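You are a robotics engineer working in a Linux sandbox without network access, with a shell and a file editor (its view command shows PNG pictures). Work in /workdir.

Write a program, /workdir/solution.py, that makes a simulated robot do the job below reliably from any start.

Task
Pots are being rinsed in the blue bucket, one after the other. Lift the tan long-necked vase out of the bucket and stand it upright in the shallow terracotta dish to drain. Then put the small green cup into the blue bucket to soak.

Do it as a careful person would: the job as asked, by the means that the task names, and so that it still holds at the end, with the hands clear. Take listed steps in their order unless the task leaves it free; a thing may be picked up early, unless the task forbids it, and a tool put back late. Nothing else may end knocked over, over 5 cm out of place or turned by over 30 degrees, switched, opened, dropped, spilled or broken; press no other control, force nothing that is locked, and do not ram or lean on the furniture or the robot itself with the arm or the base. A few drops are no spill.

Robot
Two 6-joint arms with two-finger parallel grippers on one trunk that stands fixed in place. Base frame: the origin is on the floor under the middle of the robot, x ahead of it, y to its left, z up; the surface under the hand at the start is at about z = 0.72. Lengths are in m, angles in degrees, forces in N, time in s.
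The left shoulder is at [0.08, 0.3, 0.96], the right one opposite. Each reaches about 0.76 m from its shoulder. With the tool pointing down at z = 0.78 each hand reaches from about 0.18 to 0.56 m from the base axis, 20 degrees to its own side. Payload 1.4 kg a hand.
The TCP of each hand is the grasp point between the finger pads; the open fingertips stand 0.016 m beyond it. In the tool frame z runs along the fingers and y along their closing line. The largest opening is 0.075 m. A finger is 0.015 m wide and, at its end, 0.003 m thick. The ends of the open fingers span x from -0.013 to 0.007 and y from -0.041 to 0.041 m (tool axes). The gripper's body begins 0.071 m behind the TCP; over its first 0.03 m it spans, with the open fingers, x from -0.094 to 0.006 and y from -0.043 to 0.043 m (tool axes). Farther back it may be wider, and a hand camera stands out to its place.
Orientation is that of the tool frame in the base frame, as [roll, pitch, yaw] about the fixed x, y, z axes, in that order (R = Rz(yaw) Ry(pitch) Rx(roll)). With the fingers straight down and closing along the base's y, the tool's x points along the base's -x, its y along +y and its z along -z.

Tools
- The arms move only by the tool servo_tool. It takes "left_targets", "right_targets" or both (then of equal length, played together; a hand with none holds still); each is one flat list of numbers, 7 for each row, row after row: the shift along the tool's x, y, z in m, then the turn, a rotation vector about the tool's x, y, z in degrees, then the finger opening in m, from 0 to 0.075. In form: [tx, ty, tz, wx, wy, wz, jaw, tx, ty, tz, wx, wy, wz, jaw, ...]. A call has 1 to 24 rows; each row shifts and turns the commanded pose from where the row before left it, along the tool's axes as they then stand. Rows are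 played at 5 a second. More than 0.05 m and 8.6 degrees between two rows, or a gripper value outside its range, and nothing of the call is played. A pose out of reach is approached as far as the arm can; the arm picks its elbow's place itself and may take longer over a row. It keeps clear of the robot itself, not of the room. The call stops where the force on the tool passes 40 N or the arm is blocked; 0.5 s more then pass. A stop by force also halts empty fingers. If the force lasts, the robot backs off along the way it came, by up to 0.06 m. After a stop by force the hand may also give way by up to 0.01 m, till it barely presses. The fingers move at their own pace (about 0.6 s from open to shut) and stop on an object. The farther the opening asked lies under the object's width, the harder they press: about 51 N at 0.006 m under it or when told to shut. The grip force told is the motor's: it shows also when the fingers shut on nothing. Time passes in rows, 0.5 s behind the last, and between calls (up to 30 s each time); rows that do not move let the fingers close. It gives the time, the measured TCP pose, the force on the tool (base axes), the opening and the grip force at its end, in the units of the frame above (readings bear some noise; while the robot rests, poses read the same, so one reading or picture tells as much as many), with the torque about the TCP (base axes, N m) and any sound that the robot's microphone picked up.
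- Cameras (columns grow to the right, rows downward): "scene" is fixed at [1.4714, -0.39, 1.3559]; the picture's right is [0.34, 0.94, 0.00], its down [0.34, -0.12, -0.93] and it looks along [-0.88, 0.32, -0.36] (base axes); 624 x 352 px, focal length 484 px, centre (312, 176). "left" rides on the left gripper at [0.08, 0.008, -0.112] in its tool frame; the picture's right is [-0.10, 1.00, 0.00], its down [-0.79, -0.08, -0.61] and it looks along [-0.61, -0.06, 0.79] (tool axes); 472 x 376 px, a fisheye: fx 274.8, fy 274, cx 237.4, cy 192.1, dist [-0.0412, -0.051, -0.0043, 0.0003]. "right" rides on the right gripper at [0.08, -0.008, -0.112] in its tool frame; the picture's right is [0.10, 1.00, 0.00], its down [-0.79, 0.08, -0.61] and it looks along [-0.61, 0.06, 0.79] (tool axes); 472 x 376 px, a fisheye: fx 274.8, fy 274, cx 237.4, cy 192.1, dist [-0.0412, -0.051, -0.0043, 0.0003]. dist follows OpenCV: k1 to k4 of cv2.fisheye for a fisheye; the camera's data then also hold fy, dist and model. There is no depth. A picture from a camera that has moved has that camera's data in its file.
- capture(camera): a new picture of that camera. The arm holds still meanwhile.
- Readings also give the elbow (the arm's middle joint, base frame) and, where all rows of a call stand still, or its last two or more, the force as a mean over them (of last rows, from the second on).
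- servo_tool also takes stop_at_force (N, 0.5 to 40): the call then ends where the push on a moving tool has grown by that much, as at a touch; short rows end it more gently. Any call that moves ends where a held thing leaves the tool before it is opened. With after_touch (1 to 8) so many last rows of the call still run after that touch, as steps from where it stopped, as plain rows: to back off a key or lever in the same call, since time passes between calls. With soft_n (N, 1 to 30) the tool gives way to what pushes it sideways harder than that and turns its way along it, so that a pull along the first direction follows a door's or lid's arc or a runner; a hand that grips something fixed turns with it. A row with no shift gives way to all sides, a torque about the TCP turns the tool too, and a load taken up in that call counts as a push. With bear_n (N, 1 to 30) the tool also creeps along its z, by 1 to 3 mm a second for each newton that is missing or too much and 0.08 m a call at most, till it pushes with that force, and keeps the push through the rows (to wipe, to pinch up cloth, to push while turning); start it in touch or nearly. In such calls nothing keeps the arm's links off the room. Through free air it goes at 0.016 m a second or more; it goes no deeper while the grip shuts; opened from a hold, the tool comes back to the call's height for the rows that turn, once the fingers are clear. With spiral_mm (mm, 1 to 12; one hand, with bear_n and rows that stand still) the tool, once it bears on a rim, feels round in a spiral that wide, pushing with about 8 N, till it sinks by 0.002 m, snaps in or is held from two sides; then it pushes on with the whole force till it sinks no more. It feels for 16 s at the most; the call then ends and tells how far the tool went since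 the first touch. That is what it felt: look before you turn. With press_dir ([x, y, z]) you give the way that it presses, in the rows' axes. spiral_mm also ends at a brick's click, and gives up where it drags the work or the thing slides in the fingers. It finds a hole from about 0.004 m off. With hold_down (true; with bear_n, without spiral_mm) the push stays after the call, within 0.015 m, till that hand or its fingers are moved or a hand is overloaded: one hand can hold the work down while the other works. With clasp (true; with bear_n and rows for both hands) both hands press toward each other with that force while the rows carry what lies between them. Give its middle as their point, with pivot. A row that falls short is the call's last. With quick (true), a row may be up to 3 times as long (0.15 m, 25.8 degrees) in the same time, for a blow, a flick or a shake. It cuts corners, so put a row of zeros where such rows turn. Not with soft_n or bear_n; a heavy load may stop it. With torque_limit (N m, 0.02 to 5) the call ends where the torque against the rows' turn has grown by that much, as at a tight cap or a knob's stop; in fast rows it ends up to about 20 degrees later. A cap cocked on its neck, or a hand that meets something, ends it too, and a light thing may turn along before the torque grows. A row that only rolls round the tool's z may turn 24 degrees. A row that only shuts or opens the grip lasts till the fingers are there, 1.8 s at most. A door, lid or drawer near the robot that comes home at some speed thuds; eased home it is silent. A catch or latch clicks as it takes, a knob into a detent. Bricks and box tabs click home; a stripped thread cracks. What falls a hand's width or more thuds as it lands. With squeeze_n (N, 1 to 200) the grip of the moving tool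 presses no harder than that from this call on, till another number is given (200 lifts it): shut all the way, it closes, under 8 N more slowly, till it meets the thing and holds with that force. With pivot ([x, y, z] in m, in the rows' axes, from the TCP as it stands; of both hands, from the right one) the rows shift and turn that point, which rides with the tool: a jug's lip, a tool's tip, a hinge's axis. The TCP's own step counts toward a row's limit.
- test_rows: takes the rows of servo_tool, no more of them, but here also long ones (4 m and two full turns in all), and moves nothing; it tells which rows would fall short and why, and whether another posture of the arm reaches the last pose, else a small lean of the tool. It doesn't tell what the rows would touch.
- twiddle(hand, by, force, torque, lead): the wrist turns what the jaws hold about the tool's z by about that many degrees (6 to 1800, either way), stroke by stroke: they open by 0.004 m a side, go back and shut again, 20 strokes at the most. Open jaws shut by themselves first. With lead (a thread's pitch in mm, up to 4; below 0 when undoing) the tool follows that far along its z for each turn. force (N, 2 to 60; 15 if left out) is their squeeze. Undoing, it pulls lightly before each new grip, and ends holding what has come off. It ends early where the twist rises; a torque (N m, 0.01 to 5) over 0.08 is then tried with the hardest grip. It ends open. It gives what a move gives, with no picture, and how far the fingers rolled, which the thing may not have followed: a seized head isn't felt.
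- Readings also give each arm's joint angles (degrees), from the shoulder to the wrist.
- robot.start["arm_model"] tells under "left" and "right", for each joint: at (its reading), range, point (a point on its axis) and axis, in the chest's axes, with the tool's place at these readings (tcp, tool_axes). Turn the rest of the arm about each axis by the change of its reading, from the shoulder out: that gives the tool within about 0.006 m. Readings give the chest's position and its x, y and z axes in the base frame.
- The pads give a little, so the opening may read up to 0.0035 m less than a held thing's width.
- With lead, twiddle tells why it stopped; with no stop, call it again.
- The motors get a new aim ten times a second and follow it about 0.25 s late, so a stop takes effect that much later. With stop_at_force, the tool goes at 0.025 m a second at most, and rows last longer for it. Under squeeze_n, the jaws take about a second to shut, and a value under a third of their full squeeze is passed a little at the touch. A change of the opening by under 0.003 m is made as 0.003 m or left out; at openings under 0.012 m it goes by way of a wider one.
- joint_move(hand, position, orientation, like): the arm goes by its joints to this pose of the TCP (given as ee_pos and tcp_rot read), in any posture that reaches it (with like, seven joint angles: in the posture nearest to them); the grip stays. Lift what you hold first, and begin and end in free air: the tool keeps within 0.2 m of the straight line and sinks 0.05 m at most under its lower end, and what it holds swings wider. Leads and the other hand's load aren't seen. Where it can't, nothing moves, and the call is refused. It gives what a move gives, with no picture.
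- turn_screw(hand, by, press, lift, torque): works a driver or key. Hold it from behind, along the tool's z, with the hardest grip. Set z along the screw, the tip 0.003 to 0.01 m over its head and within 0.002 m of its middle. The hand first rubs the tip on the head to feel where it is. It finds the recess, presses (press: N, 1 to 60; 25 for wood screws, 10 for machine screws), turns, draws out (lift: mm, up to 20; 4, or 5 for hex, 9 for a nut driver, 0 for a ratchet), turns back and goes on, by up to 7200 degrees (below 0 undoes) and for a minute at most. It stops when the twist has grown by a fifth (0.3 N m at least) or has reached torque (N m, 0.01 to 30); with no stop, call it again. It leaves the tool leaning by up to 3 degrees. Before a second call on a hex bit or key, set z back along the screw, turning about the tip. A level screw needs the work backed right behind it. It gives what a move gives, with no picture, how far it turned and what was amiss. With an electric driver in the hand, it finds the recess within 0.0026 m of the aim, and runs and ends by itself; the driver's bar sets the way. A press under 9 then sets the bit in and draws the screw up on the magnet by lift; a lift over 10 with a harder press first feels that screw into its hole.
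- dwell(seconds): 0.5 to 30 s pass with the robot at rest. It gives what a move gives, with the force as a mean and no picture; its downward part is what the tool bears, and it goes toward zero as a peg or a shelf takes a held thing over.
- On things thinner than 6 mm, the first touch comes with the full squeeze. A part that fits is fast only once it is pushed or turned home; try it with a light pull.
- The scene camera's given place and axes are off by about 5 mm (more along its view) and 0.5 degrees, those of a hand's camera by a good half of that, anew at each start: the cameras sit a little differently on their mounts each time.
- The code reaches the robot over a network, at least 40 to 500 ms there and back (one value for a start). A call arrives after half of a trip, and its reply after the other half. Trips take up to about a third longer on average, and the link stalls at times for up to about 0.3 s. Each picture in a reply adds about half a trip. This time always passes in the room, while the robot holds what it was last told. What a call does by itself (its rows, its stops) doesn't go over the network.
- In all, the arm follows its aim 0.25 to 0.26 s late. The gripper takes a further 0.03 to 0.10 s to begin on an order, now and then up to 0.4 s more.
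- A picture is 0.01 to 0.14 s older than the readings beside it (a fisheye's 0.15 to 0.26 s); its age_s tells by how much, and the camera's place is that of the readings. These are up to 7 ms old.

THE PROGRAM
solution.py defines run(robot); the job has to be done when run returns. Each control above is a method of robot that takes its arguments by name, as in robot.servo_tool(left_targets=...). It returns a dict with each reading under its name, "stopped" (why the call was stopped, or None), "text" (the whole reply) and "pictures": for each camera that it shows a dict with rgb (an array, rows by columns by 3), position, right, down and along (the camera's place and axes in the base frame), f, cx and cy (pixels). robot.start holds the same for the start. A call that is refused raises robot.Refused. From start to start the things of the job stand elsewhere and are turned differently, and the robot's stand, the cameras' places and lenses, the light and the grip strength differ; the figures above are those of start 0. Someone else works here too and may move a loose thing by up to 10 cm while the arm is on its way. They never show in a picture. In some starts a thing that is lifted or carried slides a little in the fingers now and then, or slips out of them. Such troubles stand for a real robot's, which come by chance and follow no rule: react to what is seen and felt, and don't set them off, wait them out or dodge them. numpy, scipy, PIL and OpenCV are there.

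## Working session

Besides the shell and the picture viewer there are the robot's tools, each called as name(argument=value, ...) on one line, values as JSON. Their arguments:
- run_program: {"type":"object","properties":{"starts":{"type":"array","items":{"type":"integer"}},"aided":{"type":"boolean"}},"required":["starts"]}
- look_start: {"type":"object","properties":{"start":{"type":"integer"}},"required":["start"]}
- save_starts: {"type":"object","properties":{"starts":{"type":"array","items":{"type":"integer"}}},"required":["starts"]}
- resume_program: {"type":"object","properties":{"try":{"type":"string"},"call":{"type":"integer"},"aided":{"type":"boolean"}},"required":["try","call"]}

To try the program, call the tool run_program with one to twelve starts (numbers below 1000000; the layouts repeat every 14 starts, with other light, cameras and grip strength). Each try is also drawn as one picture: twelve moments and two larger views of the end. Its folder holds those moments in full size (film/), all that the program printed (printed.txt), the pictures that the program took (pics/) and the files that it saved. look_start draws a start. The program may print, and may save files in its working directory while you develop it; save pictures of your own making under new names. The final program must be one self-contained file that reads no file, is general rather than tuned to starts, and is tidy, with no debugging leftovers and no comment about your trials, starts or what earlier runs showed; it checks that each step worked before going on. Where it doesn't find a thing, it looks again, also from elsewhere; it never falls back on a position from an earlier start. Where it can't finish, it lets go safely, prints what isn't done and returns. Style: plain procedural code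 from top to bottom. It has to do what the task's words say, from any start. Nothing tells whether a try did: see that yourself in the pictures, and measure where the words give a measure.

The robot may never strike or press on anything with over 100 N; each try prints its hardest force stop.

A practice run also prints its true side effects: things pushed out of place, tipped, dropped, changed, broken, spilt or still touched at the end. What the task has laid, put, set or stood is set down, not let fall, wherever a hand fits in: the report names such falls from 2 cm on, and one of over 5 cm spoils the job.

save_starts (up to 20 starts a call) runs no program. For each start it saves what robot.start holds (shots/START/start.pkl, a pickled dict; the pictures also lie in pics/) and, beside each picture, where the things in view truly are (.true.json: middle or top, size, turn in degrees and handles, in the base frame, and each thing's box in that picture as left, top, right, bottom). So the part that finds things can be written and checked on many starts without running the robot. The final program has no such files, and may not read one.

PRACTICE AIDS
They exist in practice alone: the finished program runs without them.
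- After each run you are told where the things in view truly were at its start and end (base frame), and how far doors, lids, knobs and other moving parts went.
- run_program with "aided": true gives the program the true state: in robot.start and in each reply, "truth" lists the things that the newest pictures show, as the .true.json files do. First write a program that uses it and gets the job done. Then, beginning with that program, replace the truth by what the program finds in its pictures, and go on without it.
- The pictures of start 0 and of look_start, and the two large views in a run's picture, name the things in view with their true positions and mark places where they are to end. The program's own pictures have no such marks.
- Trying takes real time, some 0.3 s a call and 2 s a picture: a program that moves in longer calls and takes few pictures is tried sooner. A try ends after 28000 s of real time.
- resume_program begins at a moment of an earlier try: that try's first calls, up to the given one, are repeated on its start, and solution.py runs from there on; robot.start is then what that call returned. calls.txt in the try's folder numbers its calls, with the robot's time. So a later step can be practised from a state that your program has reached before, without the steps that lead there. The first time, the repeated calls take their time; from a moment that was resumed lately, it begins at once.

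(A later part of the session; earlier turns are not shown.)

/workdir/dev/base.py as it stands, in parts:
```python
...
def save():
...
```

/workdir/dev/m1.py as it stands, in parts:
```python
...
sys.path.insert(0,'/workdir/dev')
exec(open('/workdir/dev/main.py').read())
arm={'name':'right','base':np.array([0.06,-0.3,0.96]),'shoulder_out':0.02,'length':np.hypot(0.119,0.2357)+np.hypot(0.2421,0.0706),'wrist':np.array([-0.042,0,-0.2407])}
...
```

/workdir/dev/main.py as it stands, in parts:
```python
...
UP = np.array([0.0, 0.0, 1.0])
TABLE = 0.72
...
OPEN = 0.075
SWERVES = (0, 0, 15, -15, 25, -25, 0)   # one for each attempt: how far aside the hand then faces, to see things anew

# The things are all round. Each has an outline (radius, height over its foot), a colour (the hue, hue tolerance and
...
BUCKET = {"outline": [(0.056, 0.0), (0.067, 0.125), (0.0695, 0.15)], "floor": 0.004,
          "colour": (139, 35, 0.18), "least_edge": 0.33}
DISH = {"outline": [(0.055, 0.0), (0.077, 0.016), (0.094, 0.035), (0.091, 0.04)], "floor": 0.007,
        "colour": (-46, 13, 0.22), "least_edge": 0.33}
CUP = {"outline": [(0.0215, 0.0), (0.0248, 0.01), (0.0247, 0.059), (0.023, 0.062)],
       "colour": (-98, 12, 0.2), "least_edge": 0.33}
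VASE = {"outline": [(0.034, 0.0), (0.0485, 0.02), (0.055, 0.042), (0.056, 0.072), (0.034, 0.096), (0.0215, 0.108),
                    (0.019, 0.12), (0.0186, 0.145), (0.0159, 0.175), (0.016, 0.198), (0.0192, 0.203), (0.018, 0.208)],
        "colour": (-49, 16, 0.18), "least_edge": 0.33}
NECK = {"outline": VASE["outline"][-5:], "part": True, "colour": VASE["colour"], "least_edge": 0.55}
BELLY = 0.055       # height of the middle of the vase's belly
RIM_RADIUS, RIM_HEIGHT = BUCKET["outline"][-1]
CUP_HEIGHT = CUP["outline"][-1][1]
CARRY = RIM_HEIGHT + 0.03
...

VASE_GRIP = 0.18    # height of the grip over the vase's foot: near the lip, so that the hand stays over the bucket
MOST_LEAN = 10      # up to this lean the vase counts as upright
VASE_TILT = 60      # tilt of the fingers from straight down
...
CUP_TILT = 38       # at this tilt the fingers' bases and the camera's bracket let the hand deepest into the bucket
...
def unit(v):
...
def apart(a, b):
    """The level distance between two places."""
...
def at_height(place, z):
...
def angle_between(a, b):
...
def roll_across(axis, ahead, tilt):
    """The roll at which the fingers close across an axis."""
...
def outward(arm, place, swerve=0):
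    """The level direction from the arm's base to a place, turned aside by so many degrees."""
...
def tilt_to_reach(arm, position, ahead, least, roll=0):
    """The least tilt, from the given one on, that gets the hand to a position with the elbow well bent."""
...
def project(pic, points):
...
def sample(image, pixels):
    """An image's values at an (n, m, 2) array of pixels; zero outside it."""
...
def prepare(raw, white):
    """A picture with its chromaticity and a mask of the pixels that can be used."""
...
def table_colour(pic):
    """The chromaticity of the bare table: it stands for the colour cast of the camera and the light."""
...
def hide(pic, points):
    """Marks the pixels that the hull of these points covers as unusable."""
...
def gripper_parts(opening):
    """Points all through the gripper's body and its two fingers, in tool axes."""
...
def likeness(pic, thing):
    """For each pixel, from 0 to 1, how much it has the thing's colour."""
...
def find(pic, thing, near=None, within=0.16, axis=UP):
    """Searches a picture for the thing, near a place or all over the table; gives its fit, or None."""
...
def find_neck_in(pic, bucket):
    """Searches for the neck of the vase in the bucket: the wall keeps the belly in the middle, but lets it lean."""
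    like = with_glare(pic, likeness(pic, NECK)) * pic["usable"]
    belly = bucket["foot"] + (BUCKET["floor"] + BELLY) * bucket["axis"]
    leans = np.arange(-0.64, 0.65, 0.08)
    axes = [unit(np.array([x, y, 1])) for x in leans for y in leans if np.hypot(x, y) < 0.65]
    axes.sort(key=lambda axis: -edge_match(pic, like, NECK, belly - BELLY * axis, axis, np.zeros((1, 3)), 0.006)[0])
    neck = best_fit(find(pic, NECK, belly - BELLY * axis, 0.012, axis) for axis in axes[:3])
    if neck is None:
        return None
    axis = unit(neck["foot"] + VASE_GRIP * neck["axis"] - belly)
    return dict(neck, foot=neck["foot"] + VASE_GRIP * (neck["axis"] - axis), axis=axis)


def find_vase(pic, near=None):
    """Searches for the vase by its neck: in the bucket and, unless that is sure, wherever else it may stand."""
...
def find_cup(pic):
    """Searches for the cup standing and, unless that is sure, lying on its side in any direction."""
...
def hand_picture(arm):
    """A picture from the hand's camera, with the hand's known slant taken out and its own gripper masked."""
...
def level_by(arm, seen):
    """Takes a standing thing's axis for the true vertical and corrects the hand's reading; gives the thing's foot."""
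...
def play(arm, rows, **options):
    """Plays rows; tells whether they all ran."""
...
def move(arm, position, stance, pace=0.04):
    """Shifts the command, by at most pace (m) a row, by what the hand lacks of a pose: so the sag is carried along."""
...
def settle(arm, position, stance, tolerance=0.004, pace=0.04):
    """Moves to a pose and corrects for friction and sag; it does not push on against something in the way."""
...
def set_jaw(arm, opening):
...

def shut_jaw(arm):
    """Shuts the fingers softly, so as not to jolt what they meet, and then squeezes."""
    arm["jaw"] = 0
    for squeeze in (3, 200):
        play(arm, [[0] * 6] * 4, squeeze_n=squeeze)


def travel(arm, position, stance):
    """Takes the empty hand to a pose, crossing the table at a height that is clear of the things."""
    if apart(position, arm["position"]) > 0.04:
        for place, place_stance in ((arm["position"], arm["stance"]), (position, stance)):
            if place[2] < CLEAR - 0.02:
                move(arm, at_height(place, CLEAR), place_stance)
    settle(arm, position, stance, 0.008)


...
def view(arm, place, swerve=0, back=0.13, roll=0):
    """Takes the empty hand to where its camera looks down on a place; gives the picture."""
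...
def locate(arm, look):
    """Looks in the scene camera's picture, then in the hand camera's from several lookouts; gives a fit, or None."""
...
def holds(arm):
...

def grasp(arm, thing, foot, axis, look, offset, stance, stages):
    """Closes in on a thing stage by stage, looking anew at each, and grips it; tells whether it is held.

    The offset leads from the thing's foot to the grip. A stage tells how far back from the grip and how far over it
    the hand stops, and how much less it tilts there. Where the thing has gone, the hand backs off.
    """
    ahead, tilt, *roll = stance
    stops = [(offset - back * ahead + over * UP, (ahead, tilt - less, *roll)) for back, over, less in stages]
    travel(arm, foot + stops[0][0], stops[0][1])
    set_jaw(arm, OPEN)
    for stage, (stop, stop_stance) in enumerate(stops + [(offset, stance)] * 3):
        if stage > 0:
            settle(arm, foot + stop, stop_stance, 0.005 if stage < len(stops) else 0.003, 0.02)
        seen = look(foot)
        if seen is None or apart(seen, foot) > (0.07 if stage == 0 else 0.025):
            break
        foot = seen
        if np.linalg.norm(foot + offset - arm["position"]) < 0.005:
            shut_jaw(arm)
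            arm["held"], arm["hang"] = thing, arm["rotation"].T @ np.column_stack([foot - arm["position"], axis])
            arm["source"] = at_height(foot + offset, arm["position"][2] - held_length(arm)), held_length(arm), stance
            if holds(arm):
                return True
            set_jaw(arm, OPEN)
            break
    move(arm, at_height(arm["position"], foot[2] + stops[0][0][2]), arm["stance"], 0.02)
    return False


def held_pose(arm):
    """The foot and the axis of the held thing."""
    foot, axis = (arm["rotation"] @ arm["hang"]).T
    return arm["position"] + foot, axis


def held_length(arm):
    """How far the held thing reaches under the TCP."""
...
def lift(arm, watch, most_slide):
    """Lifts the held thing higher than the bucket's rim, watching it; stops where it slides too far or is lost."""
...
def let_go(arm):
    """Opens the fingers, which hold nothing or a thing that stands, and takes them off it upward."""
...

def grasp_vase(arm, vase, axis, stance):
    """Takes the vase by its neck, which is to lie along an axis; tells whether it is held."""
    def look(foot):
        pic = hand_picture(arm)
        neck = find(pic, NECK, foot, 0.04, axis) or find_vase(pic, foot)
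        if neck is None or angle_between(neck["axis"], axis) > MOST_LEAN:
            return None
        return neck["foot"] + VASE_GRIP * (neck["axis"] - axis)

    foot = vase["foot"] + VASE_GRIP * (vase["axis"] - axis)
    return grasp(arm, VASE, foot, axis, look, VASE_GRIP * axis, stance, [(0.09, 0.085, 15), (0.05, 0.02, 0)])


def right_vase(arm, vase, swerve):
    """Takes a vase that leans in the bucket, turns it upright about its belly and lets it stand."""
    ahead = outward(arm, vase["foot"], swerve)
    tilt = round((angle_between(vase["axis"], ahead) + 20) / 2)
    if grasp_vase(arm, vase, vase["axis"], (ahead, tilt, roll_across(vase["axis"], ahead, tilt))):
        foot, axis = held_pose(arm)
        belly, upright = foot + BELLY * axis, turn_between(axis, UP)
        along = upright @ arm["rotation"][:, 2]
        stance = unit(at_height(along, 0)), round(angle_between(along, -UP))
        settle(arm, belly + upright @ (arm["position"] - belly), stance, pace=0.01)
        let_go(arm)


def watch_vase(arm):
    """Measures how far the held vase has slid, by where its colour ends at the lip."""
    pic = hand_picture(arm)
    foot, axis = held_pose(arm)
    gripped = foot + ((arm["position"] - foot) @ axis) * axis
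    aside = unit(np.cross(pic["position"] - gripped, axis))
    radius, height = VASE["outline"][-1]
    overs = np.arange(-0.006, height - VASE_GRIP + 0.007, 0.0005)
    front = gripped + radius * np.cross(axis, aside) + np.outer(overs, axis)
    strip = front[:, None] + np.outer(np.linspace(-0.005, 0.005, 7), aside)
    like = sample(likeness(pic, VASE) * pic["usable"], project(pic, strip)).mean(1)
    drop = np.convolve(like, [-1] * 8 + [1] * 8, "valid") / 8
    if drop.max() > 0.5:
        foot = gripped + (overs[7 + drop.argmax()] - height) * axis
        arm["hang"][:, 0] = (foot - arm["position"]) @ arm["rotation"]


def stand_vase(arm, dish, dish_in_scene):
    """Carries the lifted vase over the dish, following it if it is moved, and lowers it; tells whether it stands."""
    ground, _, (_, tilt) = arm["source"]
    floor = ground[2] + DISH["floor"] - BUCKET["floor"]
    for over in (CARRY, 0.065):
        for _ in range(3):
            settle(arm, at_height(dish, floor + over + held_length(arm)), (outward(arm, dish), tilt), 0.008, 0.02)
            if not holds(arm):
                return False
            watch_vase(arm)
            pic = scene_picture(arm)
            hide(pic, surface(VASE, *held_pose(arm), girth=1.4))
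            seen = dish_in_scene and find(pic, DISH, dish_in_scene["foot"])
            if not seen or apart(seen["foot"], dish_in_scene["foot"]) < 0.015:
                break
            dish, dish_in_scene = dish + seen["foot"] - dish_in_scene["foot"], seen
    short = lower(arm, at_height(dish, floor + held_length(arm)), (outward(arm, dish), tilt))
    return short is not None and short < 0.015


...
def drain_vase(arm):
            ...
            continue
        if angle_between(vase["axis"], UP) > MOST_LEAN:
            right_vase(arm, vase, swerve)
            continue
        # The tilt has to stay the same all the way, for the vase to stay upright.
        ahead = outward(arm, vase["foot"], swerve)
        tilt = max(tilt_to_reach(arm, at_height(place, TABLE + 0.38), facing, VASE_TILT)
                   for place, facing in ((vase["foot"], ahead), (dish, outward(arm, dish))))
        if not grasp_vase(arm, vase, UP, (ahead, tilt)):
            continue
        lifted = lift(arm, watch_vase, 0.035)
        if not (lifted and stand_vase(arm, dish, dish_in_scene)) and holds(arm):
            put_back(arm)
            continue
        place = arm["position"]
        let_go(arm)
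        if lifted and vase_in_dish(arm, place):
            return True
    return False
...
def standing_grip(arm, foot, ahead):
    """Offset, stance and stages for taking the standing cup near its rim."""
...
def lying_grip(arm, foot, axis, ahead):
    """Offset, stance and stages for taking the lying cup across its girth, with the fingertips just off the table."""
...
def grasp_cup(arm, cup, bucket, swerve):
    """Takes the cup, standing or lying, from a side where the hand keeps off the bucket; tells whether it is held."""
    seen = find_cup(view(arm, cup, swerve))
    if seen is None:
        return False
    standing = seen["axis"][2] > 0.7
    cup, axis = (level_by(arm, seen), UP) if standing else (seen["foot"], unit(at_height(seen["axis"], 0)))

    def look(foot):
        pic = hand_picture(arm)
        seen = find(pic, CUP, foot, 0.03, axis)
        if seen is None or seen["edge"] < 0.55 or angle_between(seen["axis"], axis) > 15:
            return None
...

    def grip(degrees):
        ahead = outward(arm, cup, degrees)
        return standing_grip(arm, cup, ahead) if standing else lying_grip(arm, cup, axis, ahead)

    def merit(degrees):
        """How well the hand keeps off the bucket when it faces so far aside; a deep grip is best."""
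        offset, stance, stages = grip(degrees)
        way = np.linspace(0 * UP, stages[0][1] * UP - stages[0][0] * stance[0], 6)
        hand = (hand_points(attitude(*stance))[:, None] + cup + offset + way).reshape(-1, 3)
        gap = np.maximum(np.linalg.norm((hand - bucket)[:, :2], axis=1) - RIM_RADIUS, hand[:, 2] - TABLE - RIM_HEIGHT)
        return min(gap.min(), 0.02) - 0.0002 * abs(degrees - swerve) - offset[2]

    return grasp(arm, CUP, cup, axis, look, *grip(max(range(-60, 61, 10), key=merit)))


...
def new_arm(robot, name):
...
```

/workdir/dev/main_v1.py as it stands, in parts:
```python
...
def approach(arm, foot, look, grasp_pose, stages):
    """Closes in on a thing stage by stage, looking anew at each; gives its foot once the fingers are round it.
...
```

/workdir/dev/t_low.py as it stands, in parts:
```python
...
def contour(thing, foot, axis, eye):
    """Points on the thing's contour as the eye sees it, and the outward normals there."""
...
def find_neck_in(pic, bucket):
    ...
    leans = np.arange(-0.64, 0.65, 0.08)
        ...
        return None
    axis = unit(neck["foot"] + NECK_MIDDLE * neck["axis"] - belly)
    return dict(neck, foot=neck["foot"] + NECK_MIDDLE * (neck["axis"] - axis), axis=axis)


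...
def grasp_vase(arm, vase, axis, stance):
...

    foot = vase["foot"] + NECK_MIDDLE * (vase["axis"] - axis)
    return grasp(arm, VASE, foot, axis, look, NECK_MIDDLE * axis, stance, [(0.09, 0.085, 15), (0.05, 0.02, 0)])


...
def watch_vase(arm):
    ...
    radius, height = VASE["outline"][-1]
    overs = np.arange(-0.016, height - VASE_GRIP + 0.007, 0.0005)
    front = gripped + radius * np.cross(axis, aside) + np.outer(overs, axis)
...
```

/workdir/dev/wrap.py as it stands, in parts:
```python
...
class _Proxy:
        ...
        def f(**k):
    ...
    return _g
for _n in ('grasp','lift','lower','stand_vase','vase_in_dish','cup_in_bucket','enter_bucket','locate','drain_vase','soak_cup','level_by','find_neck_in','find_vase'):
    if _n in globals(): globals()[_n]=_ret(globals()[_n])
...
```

```bash
cd /workdir; python3 - <<'E'
s=open('dev/main.py').read()
def rep(a,b,n=1):
    global s
    assert s.count(a)>=1,(a,s.count(a))
    if n==1: assert s.count(a)==1,(a,s.count(a))
    s=s.replace(a,b)
rep('''SWERVES = (0, 0, 15, -15, 25, -25, 0)   # one for each attempt: how far aside the hand then faces, to see things anew
''','''# One for each attempt: how far aside the hand then faces, to see things anew.
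SWERVES = (0, 0, 15, -15, 25, -25, 0, 15, -15, 0)
''')
rep('''BELLY = 0.055       # height of the middle of the vase's belly
''','''BELLY = 0.055       # height of the middle of the vase's belly
NECK_MIDDLE = 0.18  # height of the middle of what its neck shows over the bucket's rim
''')
rep('''VASE_GRIP = 0.18    # height of the grip over the vase's foot: near the lip, so that the hand stays over the bucket
''','''VASE_GRIP = 0.155   # height of the grip over the vase's foot: as low as the bucket lets the hand, for a long hold
''')
rep('neck["foot"] + VASE_GRIP *','neck["foot"] + NECK_MIDDLE *',2)
rep('vase["foot"] + VASE_GRIP *','vase["foot"] + NECK_MIDDLE *')
a=s.index('def grasp(arm'); b=s.index('def held_pose')
s=s[:a]+'''def close_in(arm, foot, look, offset, stance, stages):
    """Brings the open fingers round a thing stage by stage, looking anew at each; gives its foot, or None.

    The offset leads from the thing's foot to the TCP's goal. A stage tells how far back from the goal and how far over
    it the hand stops, and how much less it tilts there. Where the thing has gone, the hand backs off.
    """
    ahead, tilt, *roll = stance
    stops = [(offset - back * ahead + over * UP, (ahead, tilt - less, *roll)) for back, over, less in stages]
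    travel(arm, foot + stops[0][0], stops[0][1])
    set_jaw(arm, OPEN)
    for stage, (stop, stop_stance) in enumerate(stops + [(offset, stance)] * 3):
        if stage > 0:
            settle(arm, foot + stop, stop_stance, 0.005 if stage < len(stops) else 0.003, 0.02)
        seen = look(foot)
        if seen is None or apart(seen, foot) > (0.07 if stage == 0 else 0.025):
            break
        foot = seen
        if np.linalg.norm(foot + offset - arm["position"]) < 0.005:
            return foot
    move(arm, at_height(arm["position"], foot[2] + stops[0][0][2]), arm["stance"], 0.02)
    return None


def grip(arm, thing, foot, axis):
    """Shuts the fingers on a thing, softly at first so as not to jolt it; tells whether it is held."""
    arm["jaw"] = 0
    for squeeze in (3, 200):
        play(arm, [[0] * 6] * 4, squeeze_n=squeeze)
    if not holds(arm):
        let_go(arm)
        return False
    arm["held"], arm["hang"] = thing, arm["rotation"].T @ np.column_stack([foot - arm["position"], axis])
    arm["source"] = arm["position"] - held_length(arm) * UP, held_length(arm), arm["stance"]
    return True


'''+s[b:]
a=s.index('def shut_jaw'); b=s.index('def travel')
s=s[:a]+s[b:]
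rep('''def grasp_vase(arm, vase, axis, stance):
    """Takes the vase by its neck, which is to lie along an axis; tells whether it is held."""''','''def grasp_vase(arm, vase, axis, stance, height):
    """Takes the vase, which is to lie along an axis, by its neck at a height; tells whether it is held."""''')
rep('''    return grasp(arm, VASE, foot, axis, look, VASE_GRIP * axis, stance, [(0.09, 0.085, 15), (0.05, 0.02, 0)])
''','''    foot = close_in(arm, foot, look, NECK_MIDDLE * axis, stance, [(0.09, 0.085, 15), (0.05, 0.02, 0)])
    if foot is None:
        return False
    # Farther down the bucket hides the neck, and only narrowed fingers keep off its rim.
    set_jaw(arm, 0.06)
    settle(arm, foot + height * axis, stance, 0.003, 0.02)
    return grip(arm, VASE, foot, axis)
''')
rep('(ahead, tilt, roll_across(vase["axis"], ahead, tilt))):','(ahead, tilt, roll_across(vase["axis"], ahead, tilt)), NECK_MIDDLE):')
rep('grasp_vase(arm, vase, UP, (ahead, tilt)):','grasp_vase(arm, vase, UP, (ahead, tilt), VASE_GRIP):')
rep('np.arange(-0.006, height','np.arange(-0.016, height')
rep('like = sample(likeness(pic, VASE) * pic["usable"], project(pic, strip)).mean(1)','like = sample(likeness(pic, VASE), project(pic, strip)).mean(1)')
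rep('lift(arm, watch_vase, 0.035)','lift(arm, watch_vase, 0.025)')
# cup
rep('''    seen = find_cup(view(arm, cup, swerve))
    if seen is None:
        return False
    standing = seen["axis"][2] > 0.7
    cup, axis = (level_by(arm, seen), UP) if standing else (seen["foot"], unit(at_height(seen["axis"], 0)))
''','''    overview = view(arm, cup, swerve)
    found, beside = find_cup(overview), find(overview, BUCKET, bucket)
    if found is None:
        return False
    standing = found["axis"][2] > 0.7
    cup, axis = (level_by(arm, found), UP) if standing else (found["foot"], unit(at_height(found["axis"], 0)))
    if beside:
        bucket = cup + beside["foot"] - found["foot"]
''')
rep('''    def grip(degrees):
        ahead = outward(arm, cup, degrees)
        return standing_grip(arm, cup, ahead) if standing else lying_grip(arm, cup, axis, ahead)
''','''    def approach(degrees):
        ahead = outward(arm, cup, degrees)
        return standing_grip(arm, cup, ahead) if standing else lying_grip(arm, cup, axis, ahead)
''')
rep('''        """How well the hand keeps off the bucket when it faces so far aside; a deep grip is best."""
        offset, stance, stages = grip(degrees)
''','''        """How well the hand keeps off the bucket when it faces so far aside; a deep grip and a steep view are best."""
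        offset, stance, stages = approach(degrees)
''')
rep('''        return min(gap.min(), 0.02) - 0.0002 * abs(degrees - swerve) - offset[2]

    return grasp(arm, CUP, cup, axis, look, *grip(max(range(-60, 61, 10), key=merit)))
''','''        view_tilt = tilt_to_reach(arm, cup + offset + way[-1], stance[0], CUP_TILT, *stance[2:])
        return min(gap.min(), 0.02) - 0.0002 * abs(degrees - swerve) - 0.001 * view_tilt - offset[2]

    foot = close_in(arm, cup, look, *approach(max(range(-60, 61, 10), key=merit)))
    return foot is not None and grip(arm, CUP, foot, axis)
''')
open('dev/main.py','w').write(s)
w=open('dev/wrap.py').read()
w=w.replace("('grasp','lift',","('close_in','grip','lift',")
open('dev/wrap.py','w').write(w)
E
awk 'length>120' dev/main.py; cat > dev/w1.py <<'E'
# lip measurement on stored watch pictures
import sys,glob,json,re
from PIL import Image
exec(open('/workdir/dev/main.py').read())
def load(f):
    j=json.load(open(f[:-4]+'.json')); j={k:(np.array(v) if isinstance(v,list) else v) for k,v in j.items()}; j['rgb']=np.array(Image.open(f).convert('RGB')); return j
print(json.load(open(glob.glob('/workdir/runs/041_start54/pics/*left.json')[0])))
E
python3 dev/w1.py; ls runs/041_start54/pics | grep left.png | tr '\n' ' '
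```

```text
{'position': [0.3788, 0.2649, 0.9453], 'right': [0.1833, 0.98, 0.0775], 'down': [-0.1979, -0.0404, 0.9794], 'along': [0.9629, -0.1948, 0.1865], 'f': 274.8, 'cx': 237.4, 'cy': 192.1, 'fy': 274.0, 'dist': [-0.0412, -0.051, -0.0043, 0.0003], 'model': 'fisheye', 'age_s': 0.234}
000_left.png 006_left.png 009_left.png 012_left.png 015_left.png 019_left.png 033_left.png 036_left.png 038_left.png 040_left.png 043_left.png 045_left.png 047_left.png 050_left.png 056_left.png 060_left.png 088_left.png 
```

```bash
cd /workdir; cat > dev/w1.py <<'E'
import sys,glob,json,re
from PIL import Image
exec(open('/workdir/dev/main.py').read())
def load(f):
    j=json.load(open(f[:-4]+'.json')); j={k:(np.array(v) if isinstance(v,list) else v) for k,v in j.items()}; j['rgb']=np.array(Image.open(f).convert('RGB')); return j
M=np.array([[-0.10,1,0],[-0.79,-0.08,-0.61],[-0.61,-0.06,0.79]]); u,_,v=np.linalg.svd(M); M=u@v
def pose(raw):
    R=np.array([raw['right'],raw['down'],raw['along']]).T@M
    return raw['position']-R@[0.08,0.008,-0.112],R
class Rb:
    def capture(s,camera): return {'pictures':{camera:s.raw}}
for d in sorted(sum([glob.glob('/workdir/runs/'+a) for a in sys.argv[1:]],[])):
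    fs=sorted(glob.glob(d+'/pics/*left.png'))
    caps=[l for l in open(d+'/trace.txt') if 'capture left' in l]
    raw=load(fs[0]); p,R=pose(raw); pic=prepare(raw,0)
    for part in gripper_parts(OPEN): hide(pic,part@R.T+p)
    white=table_colour(pic); out=[]
    for f,l in zip(fs[1:],caps):
        if 'watch_vase' not in l: continue
        rb=Rb(); rb.raw=load(f); p,R=pose(rb.raw)
        arm={'robot':rb,'name':'left','white':white,'position':p,'rotation':R,'slant':np.eye(3),'opening':0.036,'held':VASE,'hang':R.T@np.column_stack([-0.1*UP,UP])}
        watch_vase(arm); out.append('%.0f'%(held_length(arm)*1000))
    print(d.split('/')[-1],' '.join(out))
E
sed -i 's/^VASE_GRIP = 0.155/VASE_GRIP = 0.150/' dev/main.py; python3 dev/w1.py '041*' '039*' '038*'; sed -i 's/^VASE_GRIP = 0.150/VASE_GRIP = 0.155/' dev/main.py
```

```text
038_start40 181 180 181 181 180 181 181 181 162 172
038_start42 184 184 184 184 184 184 184 184 184
038_start46 175 175 175 175 175 175 175 159 159
038_start47 192 192 193 193 193 193 194 194 167 175
038_start48 182 183 183 183 182 183 183 182 182
038_start50 183 183 183 183 184 183 183 183 155
039_start51 177 178 177 177 177 178 177 161 161
039_start52 182 182 182 182 182 182 182 182 174
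039_start53 180 180 180 180 181 181 181 180 180
039_start54 185 179 180 179 179 179 179 179 179 162 169
039_start55 183 183 183 183 183 183 183 182 157
039_start56 181 182 182 182 182 182 181 182 182
039_start57 212 212 212 213 213 212 183 184 183 184 183 184 184 183 184
039_start58 182 183 183 183 183 183 183 183 162 161
039_start59 180 181 181 180 180 181 181 181 180
039_start60 182 182 183 183 182 183 183 167 176
039_start61 181 182 182 182 182 182 182 163 155
039_start62 184 184 184 184 184 184 184 184 184 184
041_start16 100 156 157 157 157 157 156 156 156 156
041_start37 185 100 100 100 100 163 100 100 100 100
041_start48 162
041_start54 100 100 100 100 100 100 100 100 100 100
041_start57 100 100 100 165 167 100 165 168 166 168
```

```bash
cd /workdir; cat > dev/w2.py <<'E'
import sys
args=sys.argv[1:]; sys.argv=sys.argv[:1]
exec(open('/workdir/dev/w1.py').read())
T=[]
for a in args:
    run,k=a.split(':'); d='/workdir/runs/'+run
    fs=sorted(glob.glob(d+'/pics/*left.png')); caps=[l for l in open(d+'/trace.txt') if 'capture left' in l]
    raw=load(fs[0]); p,R=pose(raw); pic=prepare(raw,0)
    for part in gripper_parts(OPEN): hide(pic,part@R.T+p)
    white=table_colour(pic)
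    f=[f for f,l in zip(fs[1:],caps) if 'watch_vase' in l][int(k)]
    raw=load(f); p,R=pose(raw); pic=prepare(raw,white); im=(255*(raw['rgb']/255)**0.7).astype(np.uint8).copy()
    like=likeness(pic,VASE); L=cv2.cvtColor((like*255).astype(np.uint8),cv2.COLOR_GRAY2RGB)
    for o in np.arange(-0.06,0.061,0.01):
        aside=unit(np.cross(pic['position']-p,UP)); q=project(pic,p+0.018*np.cross(UP,aside)+o*UP)
        for I in (im,L): cv2.circle(I,tuple(int(x) for x in q),2 if abs(o)>1e-6 else 4,(0,255,0),-1)
    T.append(np.vstack([im[:350,120:360],L[:350,120:360]]))
Image.fromarray(np.hstack(T)).save('/workdir/dev/z.png')
E
python3 dev/w2.py 041_start54:0 041_start54:4 041_start37:0 041_start37:8 041_start57:4 039_start58:8
```

```text
(no output)
```

View /workdir/dev/z.png

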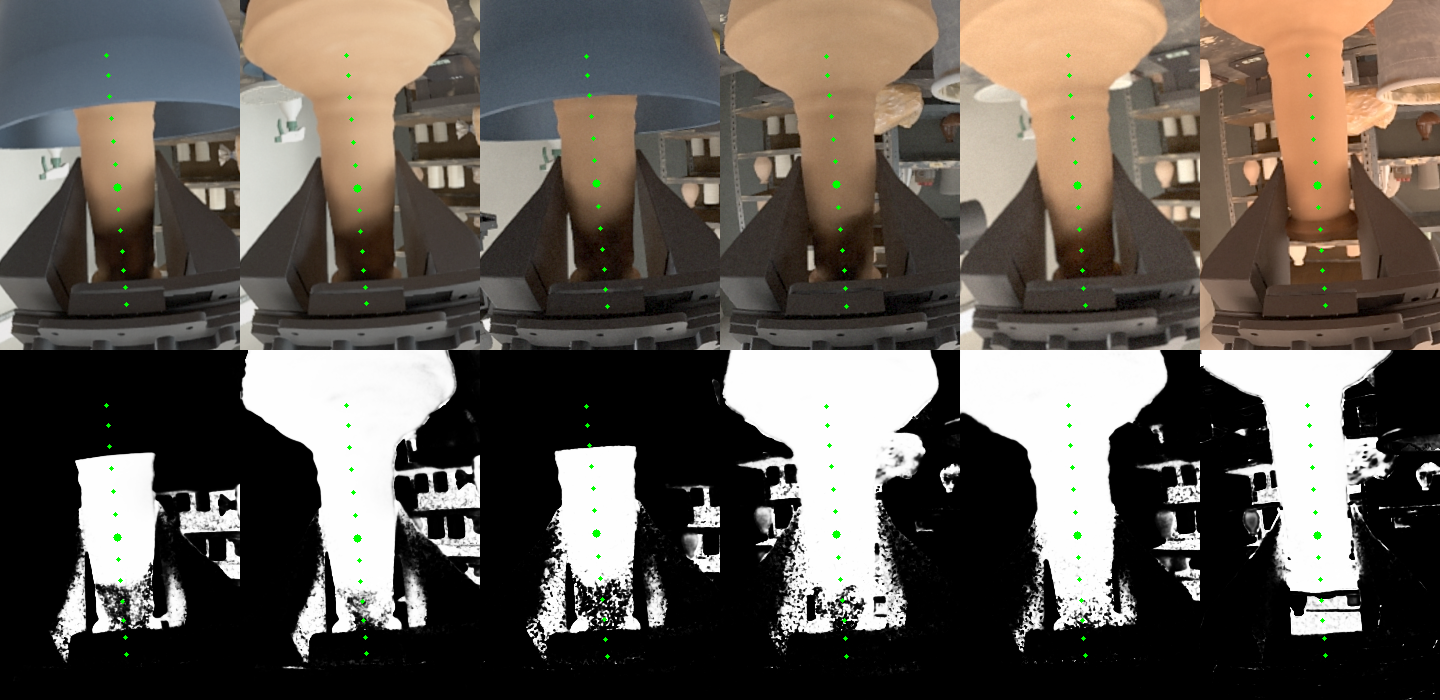

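```bash
cd /workdir; cat > dev/w3.py <<'E'
import sys
args=sys.argv[1:]; sys.argv=sys.argv[:1]
exec(open('/workdir/dev/w1.py').read())
import pickle,os
def pics(pats):
    for d in sorted(sum([glob.glob('/workdir/runs/'+a) for a in pats],[])):
        fs=sorted(glob.glob(d+'/pics/*left.png')); caps=[l for l in open(d+'/trace.txt') if 'capture left' in l]
        raw=load(fs[0]); p,R=pose(raw); pic=prepare(raw,0)
        for part in gripper_parts(OPEN): hide(pic,part@R.T+p)
        white=table_colour(pic)
        yield d.split('/')[-1],white,[load(f) for f,l in zip(fs[1:],caps) if 'watch_vase' in l]
TOP={"outline":VASE["outline"][3:],"part":True}
def measure(raw,white,verbose=False):
    p,R=pose(raw); pic=prepare(raw,white)
    for part in gripper_parts(0.036): hide(pic,part@R.T+p)
    like=likeness(pic,VASE)
    pic['usable']*=likeness(pic,BUCKET)<0.5
    lens=np.arange(0.14,0.2201,0.002); sc=[]
    for L in lens:
        pts,nor=contour(TOP,p-L*UP,UP,pic['position'])
        shifts=np.outer([-0.004,-0.002,0,0.002,0.004],R[:,1])
        a,b=(project(pic,shifts[:,None]+pts+side*0.003*nor) for side in(-1,1))
        ok=sample(pic['usable'],a)*sample(pic['usable'],b)
        sc.append((ok*(sample(like,a)-sample(like,b)-0.5)).sum(1).max())
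    return lens,np.array(sc)
if __name__=='__main__':
    for name,white,raws in pics(args):
        out=[]
        for raw in raws:
            l,s=measure(raw,white); k=s.argmax(); far=np.abs(l-l[k])>0.011
            out.append('%.0f(%.0f)'%(l[k]*1000,s[k]-s[far].max()))
        print(name[:3]+name[9:],' '.join(out))
E
time python3 dev/w3.py '041*' '039*' '038*'
```

```text
03840 180(15) 178(14) 180(21) 178(25) 178(25) 178(25) 178(26) 178(27) 182(29) 172(4)
03842 182(22) 182(29) 182(53) 182(49) 182(51) 182(55) 182(57) 182(56) 182(29)
03846 172(8) 172(15) 166(29) 166(28) 166(29) 166(28) 166(34) 166(32) 164(26)
03847 192(14) 192(11) 194(13) 192(29) 192(29) 194(35) 194(33) 192(39) 194(23) 194(12)
03848 182(19) 182(34) 180(58) 180(55) 180(52) 182(55) 180(56) 182(32) 180(42)
03850 180(23) 180(21) 180(46) 180(50) 180(48) 180(50) 180(51) 180(41) 176(38)
03951 176(23) 176(31) 176(41) 176(44) 176(47) 178(54) 176(56) 176(44) 176(46)
03952 184(22) 184(27) 182(42) 182(44) 182(48) 182(53) 182(58) 182(50) 182(39)
03953 178(16) 180(14) 180(41) 178(44) 178(49) 178(51) 178(52) 178(52) 178(51)
03954 182(22) 176(12) 176(5) 176(31) 176(37) 176(44) 176(41) 176(42) 176(44) 178(15) 170(39)
03955 180(19) 180(37) 180(58) 180(56) 180(53) 180(52) 182(55) 182(49) 180(27)
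03956 180(18) 184(20) 182(46) 180(45) 180(45) 180(51) 180(56) 182(43) 182(40)
03957 210(23) 210(26) 210(29) 210(41) 214(40) 210(47) 182(14) 182(31) 182(32) 176(32) 178(28) 182(32) 182(32) 182(37) 180(35)
03958 184(33) 184(33) 182(50) 182(50) 182(48) 182(50) 182(57) 182(58) 182(42) 178(39)
03959 180(16) 178(17) 178(52) 178(55) 178(52) 178(48) 178(53) 178(53) 178(48)
03960 182(21) 182(31) 182(54) 182(52) 182(50) 182(57) 182(54) 182(35) 178(30)
03961 180(17) 180(21) 180(47) 180(47) 180(48) 180(54) 180(51) 180(39) 176(43)
03962 182(25) 182(25) 182(55) 182(58) 182(56) 182(59) 182(53) 182(52) 182(28) 182(55)
04116 150(7) 146(7) 150(32) 150(34) 150(35) 150(36) 150(36) 150(37) 150(37) 150(41)
04137 148(2) 148(31) 148(33) 150(36) 150(38) 150(38) 148(34) 148(34) 148(29) 150(40)
04148 150(9)
04154 150(0) 150(24) 150(39) 148(36) 148(38) 148(39) 148(41) 148(41) 148(34) 148(39)
04157 152(3) 146(5) 154(21) 152(28) 154(27) 154(29) 154(23) 154(25) 154(17) 154(22)
real	0m46.634s
user	0m43.994s
sys	0m2.832s
```

```bash
cd /workdir; python3 - <<'E'
s=open('dev/main.py').read()
a=s.index('def watch_vase'); b=s.index('def stand_vase')
s=s[:a]+'''def watch_vase(arm):
    """Measures anew at what height the vase is held, for it may slide; an unclear picture changes nothing."""
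    pic = hand_picture(arm)
    like, usable = likeness(pic, VASE), pic["usable"] * (likeness(pic, BUCKET) < 0.5)
    foot, axis = held_pose(arm)
    gripped = foot + ((arm["position"] - foot) @ axis) * axis
    aside = np.outer(np.linspace(-0.004, 0.004, 5), arm["rotation"][:, 1])

    def match(height):
        points, normals = contour(UPPER_VASE, gripped - height * axis, axis, pic["position"])
        inner, outer = (project(pic, aside[:, None] + points + side * 0.003 * normals) for side in (-1, 1))
        in_view = sample(usable, inner) * sample(usable, outer)
        return np.sum(in_view * (sample(like, inner) - sample(like, outer) - 0.5), 1).max()

    heights = np.arange(VASE_GRIP - 0.015, VASE_GRIP + 0.066, 0.002)
    matches = np.array([match(height) for height in heights])
    height = heights[matches.argmax()]
    if matches.max() > matches[np.abs(heights - height) > 0.011].max() + 8:
        arm["hang"][:, 0] = (gripped - height * axis - arm["position"]) @ arm["rotation"]


'''+s[b:]
s=s.replace('''BELLY = 0.055 ''','''UPPER_VASE = {"outline": VASE["outline"][3:], "part": True}
BELLY = 0.055 ''',1)
open('dev/main.py','w').write(s)
E
time python3 dev/w1.py '041*' '039*57' '037*' '018*' '019*'
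```

```text
018_start22 172 170 170 170 170 170 170 170 170 172
018_start23 172 174 172 172 172 174 174 174 174
018_start25 172 172 172 172 174 174 174 174 176 178
018_start28 172 172 172 170 172 170 170 172 170 170
018_start30 174 174 174 172 174 174 174 174 174 170
018_start32 170 170 170 170 170 170 170 166 170
018_start33 100 174 174 172 174 176 176 176 174
018_start34 170 170 168 170 170 170 170 170 170
018_start35 170 170 170 170 170 170 170 168 170
018_start36 170 172 170 170 170 170 172 172 172 170
018_start37 170 172 174 172 172
018_start38 174 172 174 172 172 172 174 174 174 172
019_start16 180 180 180 180 180 180 180 180 180 178
019_start37 180 182 182 182 182 182 182 182 182 182
037_start39 180 184 182 182 182 182 182 182 182 182
037_start40 
037_start41 182 180 180 180 180 180 180 180 180
037_start42 
037_start43 182 182 182 182 184 182 182 184 180
037_start44 182 182 182 182 182 182 182 182 184 176
037_start45 182 182 180 180 180 180 180 180 182 180
037_start46 174 174 174 172 172 172 172 174 172
037_start47 
037_start48 180
037_start49 180 184 182 182 182 182 182 182 182 178
037_start50 
039_start57 210 210 210 210 214 210 182 182 182 176 178 182 182 182 180
041_start16 100 100 150 150 150 150 150 150 150 150
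041_start37 100 148 148 150 150 150 148 148 148 150
041_start48 150
041_start54 100 150 150 148 148 148 148 148 148 148
041_start57 100 100 154 152 154 154 154 154 154 154
real	0m51.751s
user	0m48.307s
sys	0m2.959s
```

```bash
cd /workdir; cat > dev/t_close3.py <<'E'

def run(robot):
    out=open('res.txt','w'); T={}
    class P:
        start=robot.start
        def servo_tool(s,**k): return s.note(robot.servo_tool(**k))
        def capture(s,**k): return s.note(robot.capture(**k))
        def note(s,r):
            for t in r.get('truth') or []: T[t['name']]=t
            return r
    p=P(); p.note(robot.start); arm=new_arm(p,'left')
    dish=locate(arm,lambda pic:find(pic,DISH))['foot']
    level_by(arm,find(view(arm,dish),DISH,at_height(dish,TABLE)))
    tub=lambda:np.array(T['small slop tub']['centre']); V=lambda:T['long-necked vase']
    rng=np.random.default_rng(int(robot.start['left_ee_pos'][0]*1e4)); cam=None; foot=None
    def look(foot):
        n=find(hand_picture(arm),NECK,foot,0.03)
        return None if n is None or angle_between(n['axis'],UP)>10 else n['foot']+NECK_MIDDLE*(n['axis']-UP)
    k=0
    for it in range(100):
        if k>=60 or T['small slop tub']['tilt']>5 or not 0.33<tub()[0]<0.62 or abs(tub()[1])>0.14: break
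        if foot is None:
            vase=find_vase(view(arm,tub(),rng.choice([0,15,-15]),0.1),at_height(tub(),TABLE))
            if vase is None: continue
            if angle_between(vase['axis'],UP)>MOST_LEAN:
                right_vase(arm,vase,0); print('righted',V()['tilt'],file=out,flush=True); continue
            ah=outward(arm,vase['foot']); st=(ah,60); side=np.cross(UP,ah)
            foot=close_in(arm,vase['foot']+NECK_MIDDLE*(vase['axis']-UP),look,NECK_MIDDLE*UP,st,[(0.09,0.085,15),(0.05,0.02,0)])
        else:
            settle(arm,foot+NECK_MIDDLE*UP,st,0.003,0.02); foot=look(foot)
        if foot is None:
            let_go(arm); continue
        off=0 if k%2==0 else rng.choice([-0.005,0.005])
        set_jaw(arm,0.06)
        goal=foot+VASE_GRIP*UP+(off-(cam or 0))*side
        settle(arm,goal,st,0.0015,0.02)
        d=arm['position']-foot
        t0=tub(); v0=np.array(V()['centre']); tilt0=V()['tilt']
        grip(arm,VASE,foot,UP); t1=tub(); v1=np.array(V()['centre']); tilt1=V()['tilt']
        n=lambda a:int(round(np.linalg.norm(a)*1000))
        if cam is None:
            set_jaw(arm,0.05); set_jaw(arm,OPEN); t2=tub(); settle(arm,foot+NECK_MIDDLE*UP,st,0.003,0.02); f=look(foot)
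            if f is not None:
                grip(arm,VASE,f,UP); g=look(f)
                if g is not None: cam=(g-arm['position'])@arm['rotation'][:,1]
                print('cam',cam,file=out)
        set_jaw(arm,OPEN); t2=tub()
        print('T',k,'%.0f %.1f'%(off*1000,(d@side+(cam or 0))*1000),'%.0f %.0f'%((v0-t0)@side*1000,(v1-v0)@side*1000),n(t1-t0),n(t2-t1),tilt0,tilt1,V()['tilt'],file=out,flush=True)
        k+=1; foot=foot+t2-t0
        if V()['tilt']>9:
            let_go(arm); foot=None
E
cat dev/main.py dev/t_close3.py > solution.py
```

```text
(no output)
```

run_program(starts=[46,51,53,56], aided=true)

```text
start 46: the program ran to its end; ended at 1060 s after 752 calls; force stops 0; side effects: spilled 19 ml or g; slop tub was pushed out of place; something was spilt; picture: runs/045_start46/film.png
truly, at the start (base frame, m): long-necked vase middle [0.55, 0.01, 0.829], turned -90.0 degrees; terracotta dish middle [0.491, 0.226, 0.74], turned -75.0 degrees; green cup middle [0.689, -0.122, 0.751], turned 138.0 degrees; small slop tub middle [0.55, 0.012, 0.795], turned -90.0 degrees; wooden rib middle [0.533, -0.407, 0.723], turned -90.0 degrees; wooden modeling stick middle [0.695, -0.398, 0.724], turned -85.0 degrees; rubber kidney rib middle [0.729, -0.24, 0.723], turned -110.0 degrees; water pail middle [0.778, 0.358, 0.907], turned -90.0 degrees; throwing sponge middle [0.73, -0.04, 0.732]
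truly, at the end (base frame, m): long-necked vase middle [0.598, -0.026, 0.828], turned -51.0 degrees; terracotta dish middle [0.491, 0.226, 0.74], turned -75.0 degrees; green cup middle [0.689, -0.122, 0.751], turned 138.0 degrees; small slop tub middle [0.598, -0.029, 0.795], turned -87.0 degrees; throwing sponge middle [0.73, -0.04, 0.732]; wooden rib middle [0.533, -0.407, 0.723], turned -90.0 degrees; rubber kidney rib middle [0.729, -0.24, 0.723], turned -110.0 degrees; small porcelain lump middle [0.85, 0.101, 0.75]; wooden modeling stick middle [0.695, -0.398, 0.724], turned -85.0 degrees; water pail middle [0.778, 0.358, 0.907], turned -90.0 degrees; large porcelain lump middle [1.011, 0.079, 0.757]

start 51: the program ran to its end; ended at 910 s after 640 calls; force stops 0; side effects: spilled 20 ml or g; something was spilt; picture: runs/045_start51/film.png
truly, at the start (base frame, m): long-necked vase middle [0.442, -0.032, 0.829], turned -90.0 degrees; terracotta dish middle [0.571, 0.198, 0.74], turned -57.0 degrees; green cup middle [0.612, -0.182, 0.751], turned 45.0 degrees; small slop tub middle [0.442, -0.03, 0.795], turned -90.0 degrees; wooden rib middle [0.425, -0.449, 0.723], turned -90.0 degrees; rubber kidney rib middle [0.621, -0.282, 0.723], turned -110.0 degrees; wooden modeling stick middle [0.587, -0.44, 0.724], turned -85.0 degrees; water pail middle [0.728, 0.358, 0.907], turned -90.0 degrees; banding wheel head middle [0.722, -0.47, 0.796], turned to -0.0 degrees (shut 0.0, open 360.0); banding wheel middle [0.722, -0.47, 0.749], turned -90.0 degrees; throwing sponge middle [0.68, -0.04, 0.732]; wheel speed knob middle [0.722, 0.565, 0.836], turned to 0.0 degrees (shut 0.0, open 200.0)
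truly, at the end (base frame, m): long-necked vase middle [0.474, -0.007, 0.828], turned -150.0 degrees; terracotta dish middle [0.571, 0.198, 0.74], turned -57.0 degrees; green cup middle [0.612, -0.182, 0.751], turned 45.0 degrees; small slop tub middle [0.473, -0.01, 0.795], turned -93.0 degrees; wooden rib middle [0.425, -0.449, 0.723], turned -90.0 degrees; throwing sponge middle [0.68, -0.04, 0.732]; rubber kidney rib middle [0.621, -0.282, 0.723], turned -110.0 degrees; wooden modeling stick middle [0.587, -0.44, 0.724], turned -85.0 degrees; small porcelain lump middle [0.8, 0.101, 0.75]; banding wheel head middle [0.722, -0.47, 0.796], turned to -0.0 degrees (shut 0.0, open 360.0); banding wheel middle [0.722, -0.47, 0.749], turned -90.0 degrees; water pail middle [0.728, 0.358, 0.907], turned -90.0 degrees
truly, parts that move: banding wheel head turns from 0 (shut) to 360 (open) degrees: -0 at the start, -0 to -0 on the way, -0 at the end; wheel speed knob turns from 0 (shut) to 200 (open) degrees: 0 at the start, 0 to 0 on the way, 0 at the end

start 53: the program ran to its end; ended at 935 s after 667 calls; force stops 0; side effects: spilled 7 ml or g; something was spilt; picture: runs/045_start53/film.png
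truly, at the start (base frame, m): long-necked vase middle [0.45, -0.035, 0.829], turned -90.0 degrees; terracotta dish middle [0.489, 0.305, 0.74], turned 57.0 degrees; green cup middle [0.568, -0.155, 0.751], turned -172.0 degrees; small slop tub middle [0.45, -0.033, 0.795], turned -90.0 degrees; wooden rib middle [0.433, -0.452, 0.723], turned -90.0 degrees; water pail middle [0.678, 0.308, 0.907], turned -90.0 degrees; rubber kidney rib middle [0.629, -0.285, 0.723], turned -110.0 degrees; wooden modeling stick middle [0.595, -0.443, 0.724], turned -85.0 degrees; throwing sponge middle [0.63, -0.09, 0.732]; wheel speed knob middle [0.672, 0.515, 0.836], turned to 0.0 degrees (shut 0.0, open 200.0); banding wheel head middle [0.73, -0.473, 0.796], turned to -0.0 degrees (shut 0.0, open 360.0); wheel direction switch middle [0.653, 0.597, 0.828], turned to 14.0 degrees (shut 14.0, open -14.0); banding wheel middle [0.73, -0.473, 0.749], turned -90.0 degrees; wheel power switch middle [0.638, 0.656, 0.828], turned to 14.0 degrees (shut 14.0, open -14.0)
truly, at the end (base frame, m): long-necked vase middle [0.465, -0.061, 0.828], turned -24.0 degrees; terracotta dish middle [0.489, 0.305, 0.74], turned 57.0 degrees; green cup middle [0.568, -0.155, 0.751], turned -172.0 degrees; small slop tub middle [0.468, -0.061, 0.795], turned -84.0 degrees; wooden rib middle [0.433, -0.452, 0.723], turned -90.0 degrees; throwing sponge middle [0.63, -0.09, 0.732]; rubber kidney rib middle [0.629, -0.285, 0.723], turned -110.0 degrees; wooden modeling stick middle [0.595, -0.443, 0.724], turned -85.0 degrees; small porcelain lump middle [0.75, 0.051, 0.75]; banding wheel middle [0.73, -0.473, 0.749], turned -90.0 degrees; water pail middle [0.678, 0.308, 0.907], turned -90.0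 degrees
truly, parts that move: wheel speed knob turns from 0 (shut) to 200 (open) degrees: 0 at the start, 0 to 0 on the way, 0 at the end; banding wheel head turns from 0 (shut) to 360 (open) degrees: -0 at the start, -0 to -0 on the way, -0 at the end; wheel direction switch turns from 14 (shut) to -14 (open) degrees: 14 at the start, 14 to 14 on the way, 14 at the end; wheel power switch turns from 14 (shut) to -14 (open) degrees: 14 at the start, 14 to 14 on the way, 14 at the end

start 56: the program ran to its end; ended at 1156 s after 637 calls; force stops 0; side effects: spilled 6 ml or g; something was spilt; picture: runs/045_start56/film.png
truly, at the start (base frame, m): long-necked vase middle [0.439, -0.032, 0.829], turned -90.0 degrees; terracotta dish middle [0.471, 0.285, 0.74], turned -75.0 degrees; green cup middle [0.608, -0.14, 0.751], turned -13.0 degrees; small slop tub middle [0.439, -0.03, 0.795], turned -90.0 degrees; wooden rib middle [0.422, -0.449, 0.723], turned -90.0 degrees; rubber kidney rib middle [0.618, -0.282, 0.723], turned -110.0 degrees; wooden modeling stick middle [0.584, -0.44, 0.724], turned -85.0 degrees; water pail middle [0.728, 0.358, 0.907], turned -90.0 degrees; banding wheel head middle [0.719, -0.47, 0.796], turned to -0.0 degrees (shut 0.0, open 360.0); banding wheel middle [0.719, -0.47, 0.749], turned -90.0 degrees; throwing sponge middle [0.68, -0.04, 0.732]; wheel speed knob middle [0.722, 0.565, 0.836], turned to 0.0 degrees (shut 0.0, open 200.0)
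truly, at the end (base frame, m): long-necked vase middle [0.448, -0.028, 0.828], turned -85.0 degrees; terracotta dish middle [0.471, 0.285, 0.74], turned -75.0 degrees; green cup middle [0.608, -0.14, 0.751], turned -13.0 degrees; small slop tub middle [0.447, -0.032, 0.795], turned -87.0 degrees; wooden rib middle [0.422, -0.449, 0.723], turned -90.0 degrees; rubber kidney rib middle [0.618, -0.282, 0.723], turned -110.0 degrees; throwing sponge middle [0.68, -0.04, 0.732]; wooden modeling stick middle [0.584, -0.44, 0.724], turned -85.0 degrees; banding wheel head middle [0.719, -0.47, 0.796], turned to -0.0 degrees (shut 0.0, open 360.0); small porcelain lump middle [0.8, 0.101, 0.75]
truly, parts that move: banding wheel head turns from 0 (shut) to 360 (open) degrees: -0 at the start, -0 to -0 on the way, -0 at the end; wheel speed knob turns from 0 (shut) to 200 (open) degrees: 0 at the start, 0 to 0 on the way, 0 at the end
```

```bash
cd /workdir; cp dev/main.py solution.py; grep -H cam runs/045*/res.txt; grep -c righted runs/045*/res.txt; grep -h righted runs/045*/res.txt | tr '\n' ' '; python3 - <<'E'
import glob,numpy as np
R=[]
for f in sorted(glob.glob('/workdir/runs/045*/res.txt')):
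    for l in open(f):
        p=l.split()
        if p[0]=='T': R.append([int(f.split('start')[1][:2])]+list(map(float,p[1:])))
R=np.array(R); print(len(R))
# start k off got lean push jolt_close jolt_open t0 t1 t2
for o in (-5,0,5):
    m=R[:,2]==o
    print(o,m.sum(),'close jolts',(R[m,6]>=3).sum(),(R[m,6]>=8).sum(),'open jolts',(R[m,7]>=3).sum(),(R[m,7]>=8).sum(),'push',R[m,5].mean().round(1),R[m,5].std().round(1),'got',R[m,3].mean().round(1),R[m,3].std().round(1))
np.set_printoptions(suppress=True,linewidth=150)
print(R[(R[:,6]>=3)])
print(R[(R[:,7]>=3)])
E
```

```text
runs/045_start46/res.txt:cam 0.0038191781522480947
runs/045_start51/res.txt:cam 0.0023477832038399315
runs/045_start53/res.txt:cam 0.0010927381334421126
runs/045_start56/res.txt:cam 0.0009649649053791236
runs/045_start46/res.txt:3
runs/045_start51/res.txt:1
runs/045_start53/res.txt:2
runs/045_start56/res.txt:1
righted 12 righted 2 righted 0 righted 0 righted 14 righted 2 righted 8 240
-5 61 close jolts 0 0 open jolts 1 0 push -2.4 0.9 got -5.1 0.6
0 120 close jolts 1 0 open jolts 0 0 push 0.0 1.7 got -0.1 0.7
5 59 close jolts 6 3 open jolts 4 4 push 3.0 1.4 got 5.1 0.4
[[ 46.   17.    5.    4.9   5.    6.    9.   23.    2.    2.   26. ]
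 [ 46.   43.    5.    4.9   6.    3.    3.    0.    2.    0.    0. ]
 [ 46.   46.    0.   -1.3  20.  -14.    4.    0.   24.   19.   19. ]
 [ 51.   33.    5.    5.7  -3.    4.    6.   18.    3.    2.    6. ]
 [ 56.   19.    5.    4.7   4.   -1.    4.   11.    3.    3.   29. ]
 [ 56.   43.    5.    6.    6.    6.   16.    0.    2.    9.    1. ]
 [ 56.   51.    5.    5.7   4.   -2.    8.    0.    1.    4.    3. ]]
[[46.  17.   5.   4.9  5.   6.   9.  23.   2.   2.  26. ]
 [46.  45.   5.   5.2  6.   1.   0.  10.   0.   0.   2. ]
 [51.  33.   5.   5.7 -3.   4.   6.  18.   3.   2.   6. ]
 [53.  37.  -5.  -5.7 -6.  -1.   0.   7.   3.   5.  12. ]
 [56.  19.   5.   4.7  4.  -1.   4.  11.   3.   3.  29. ]]
```

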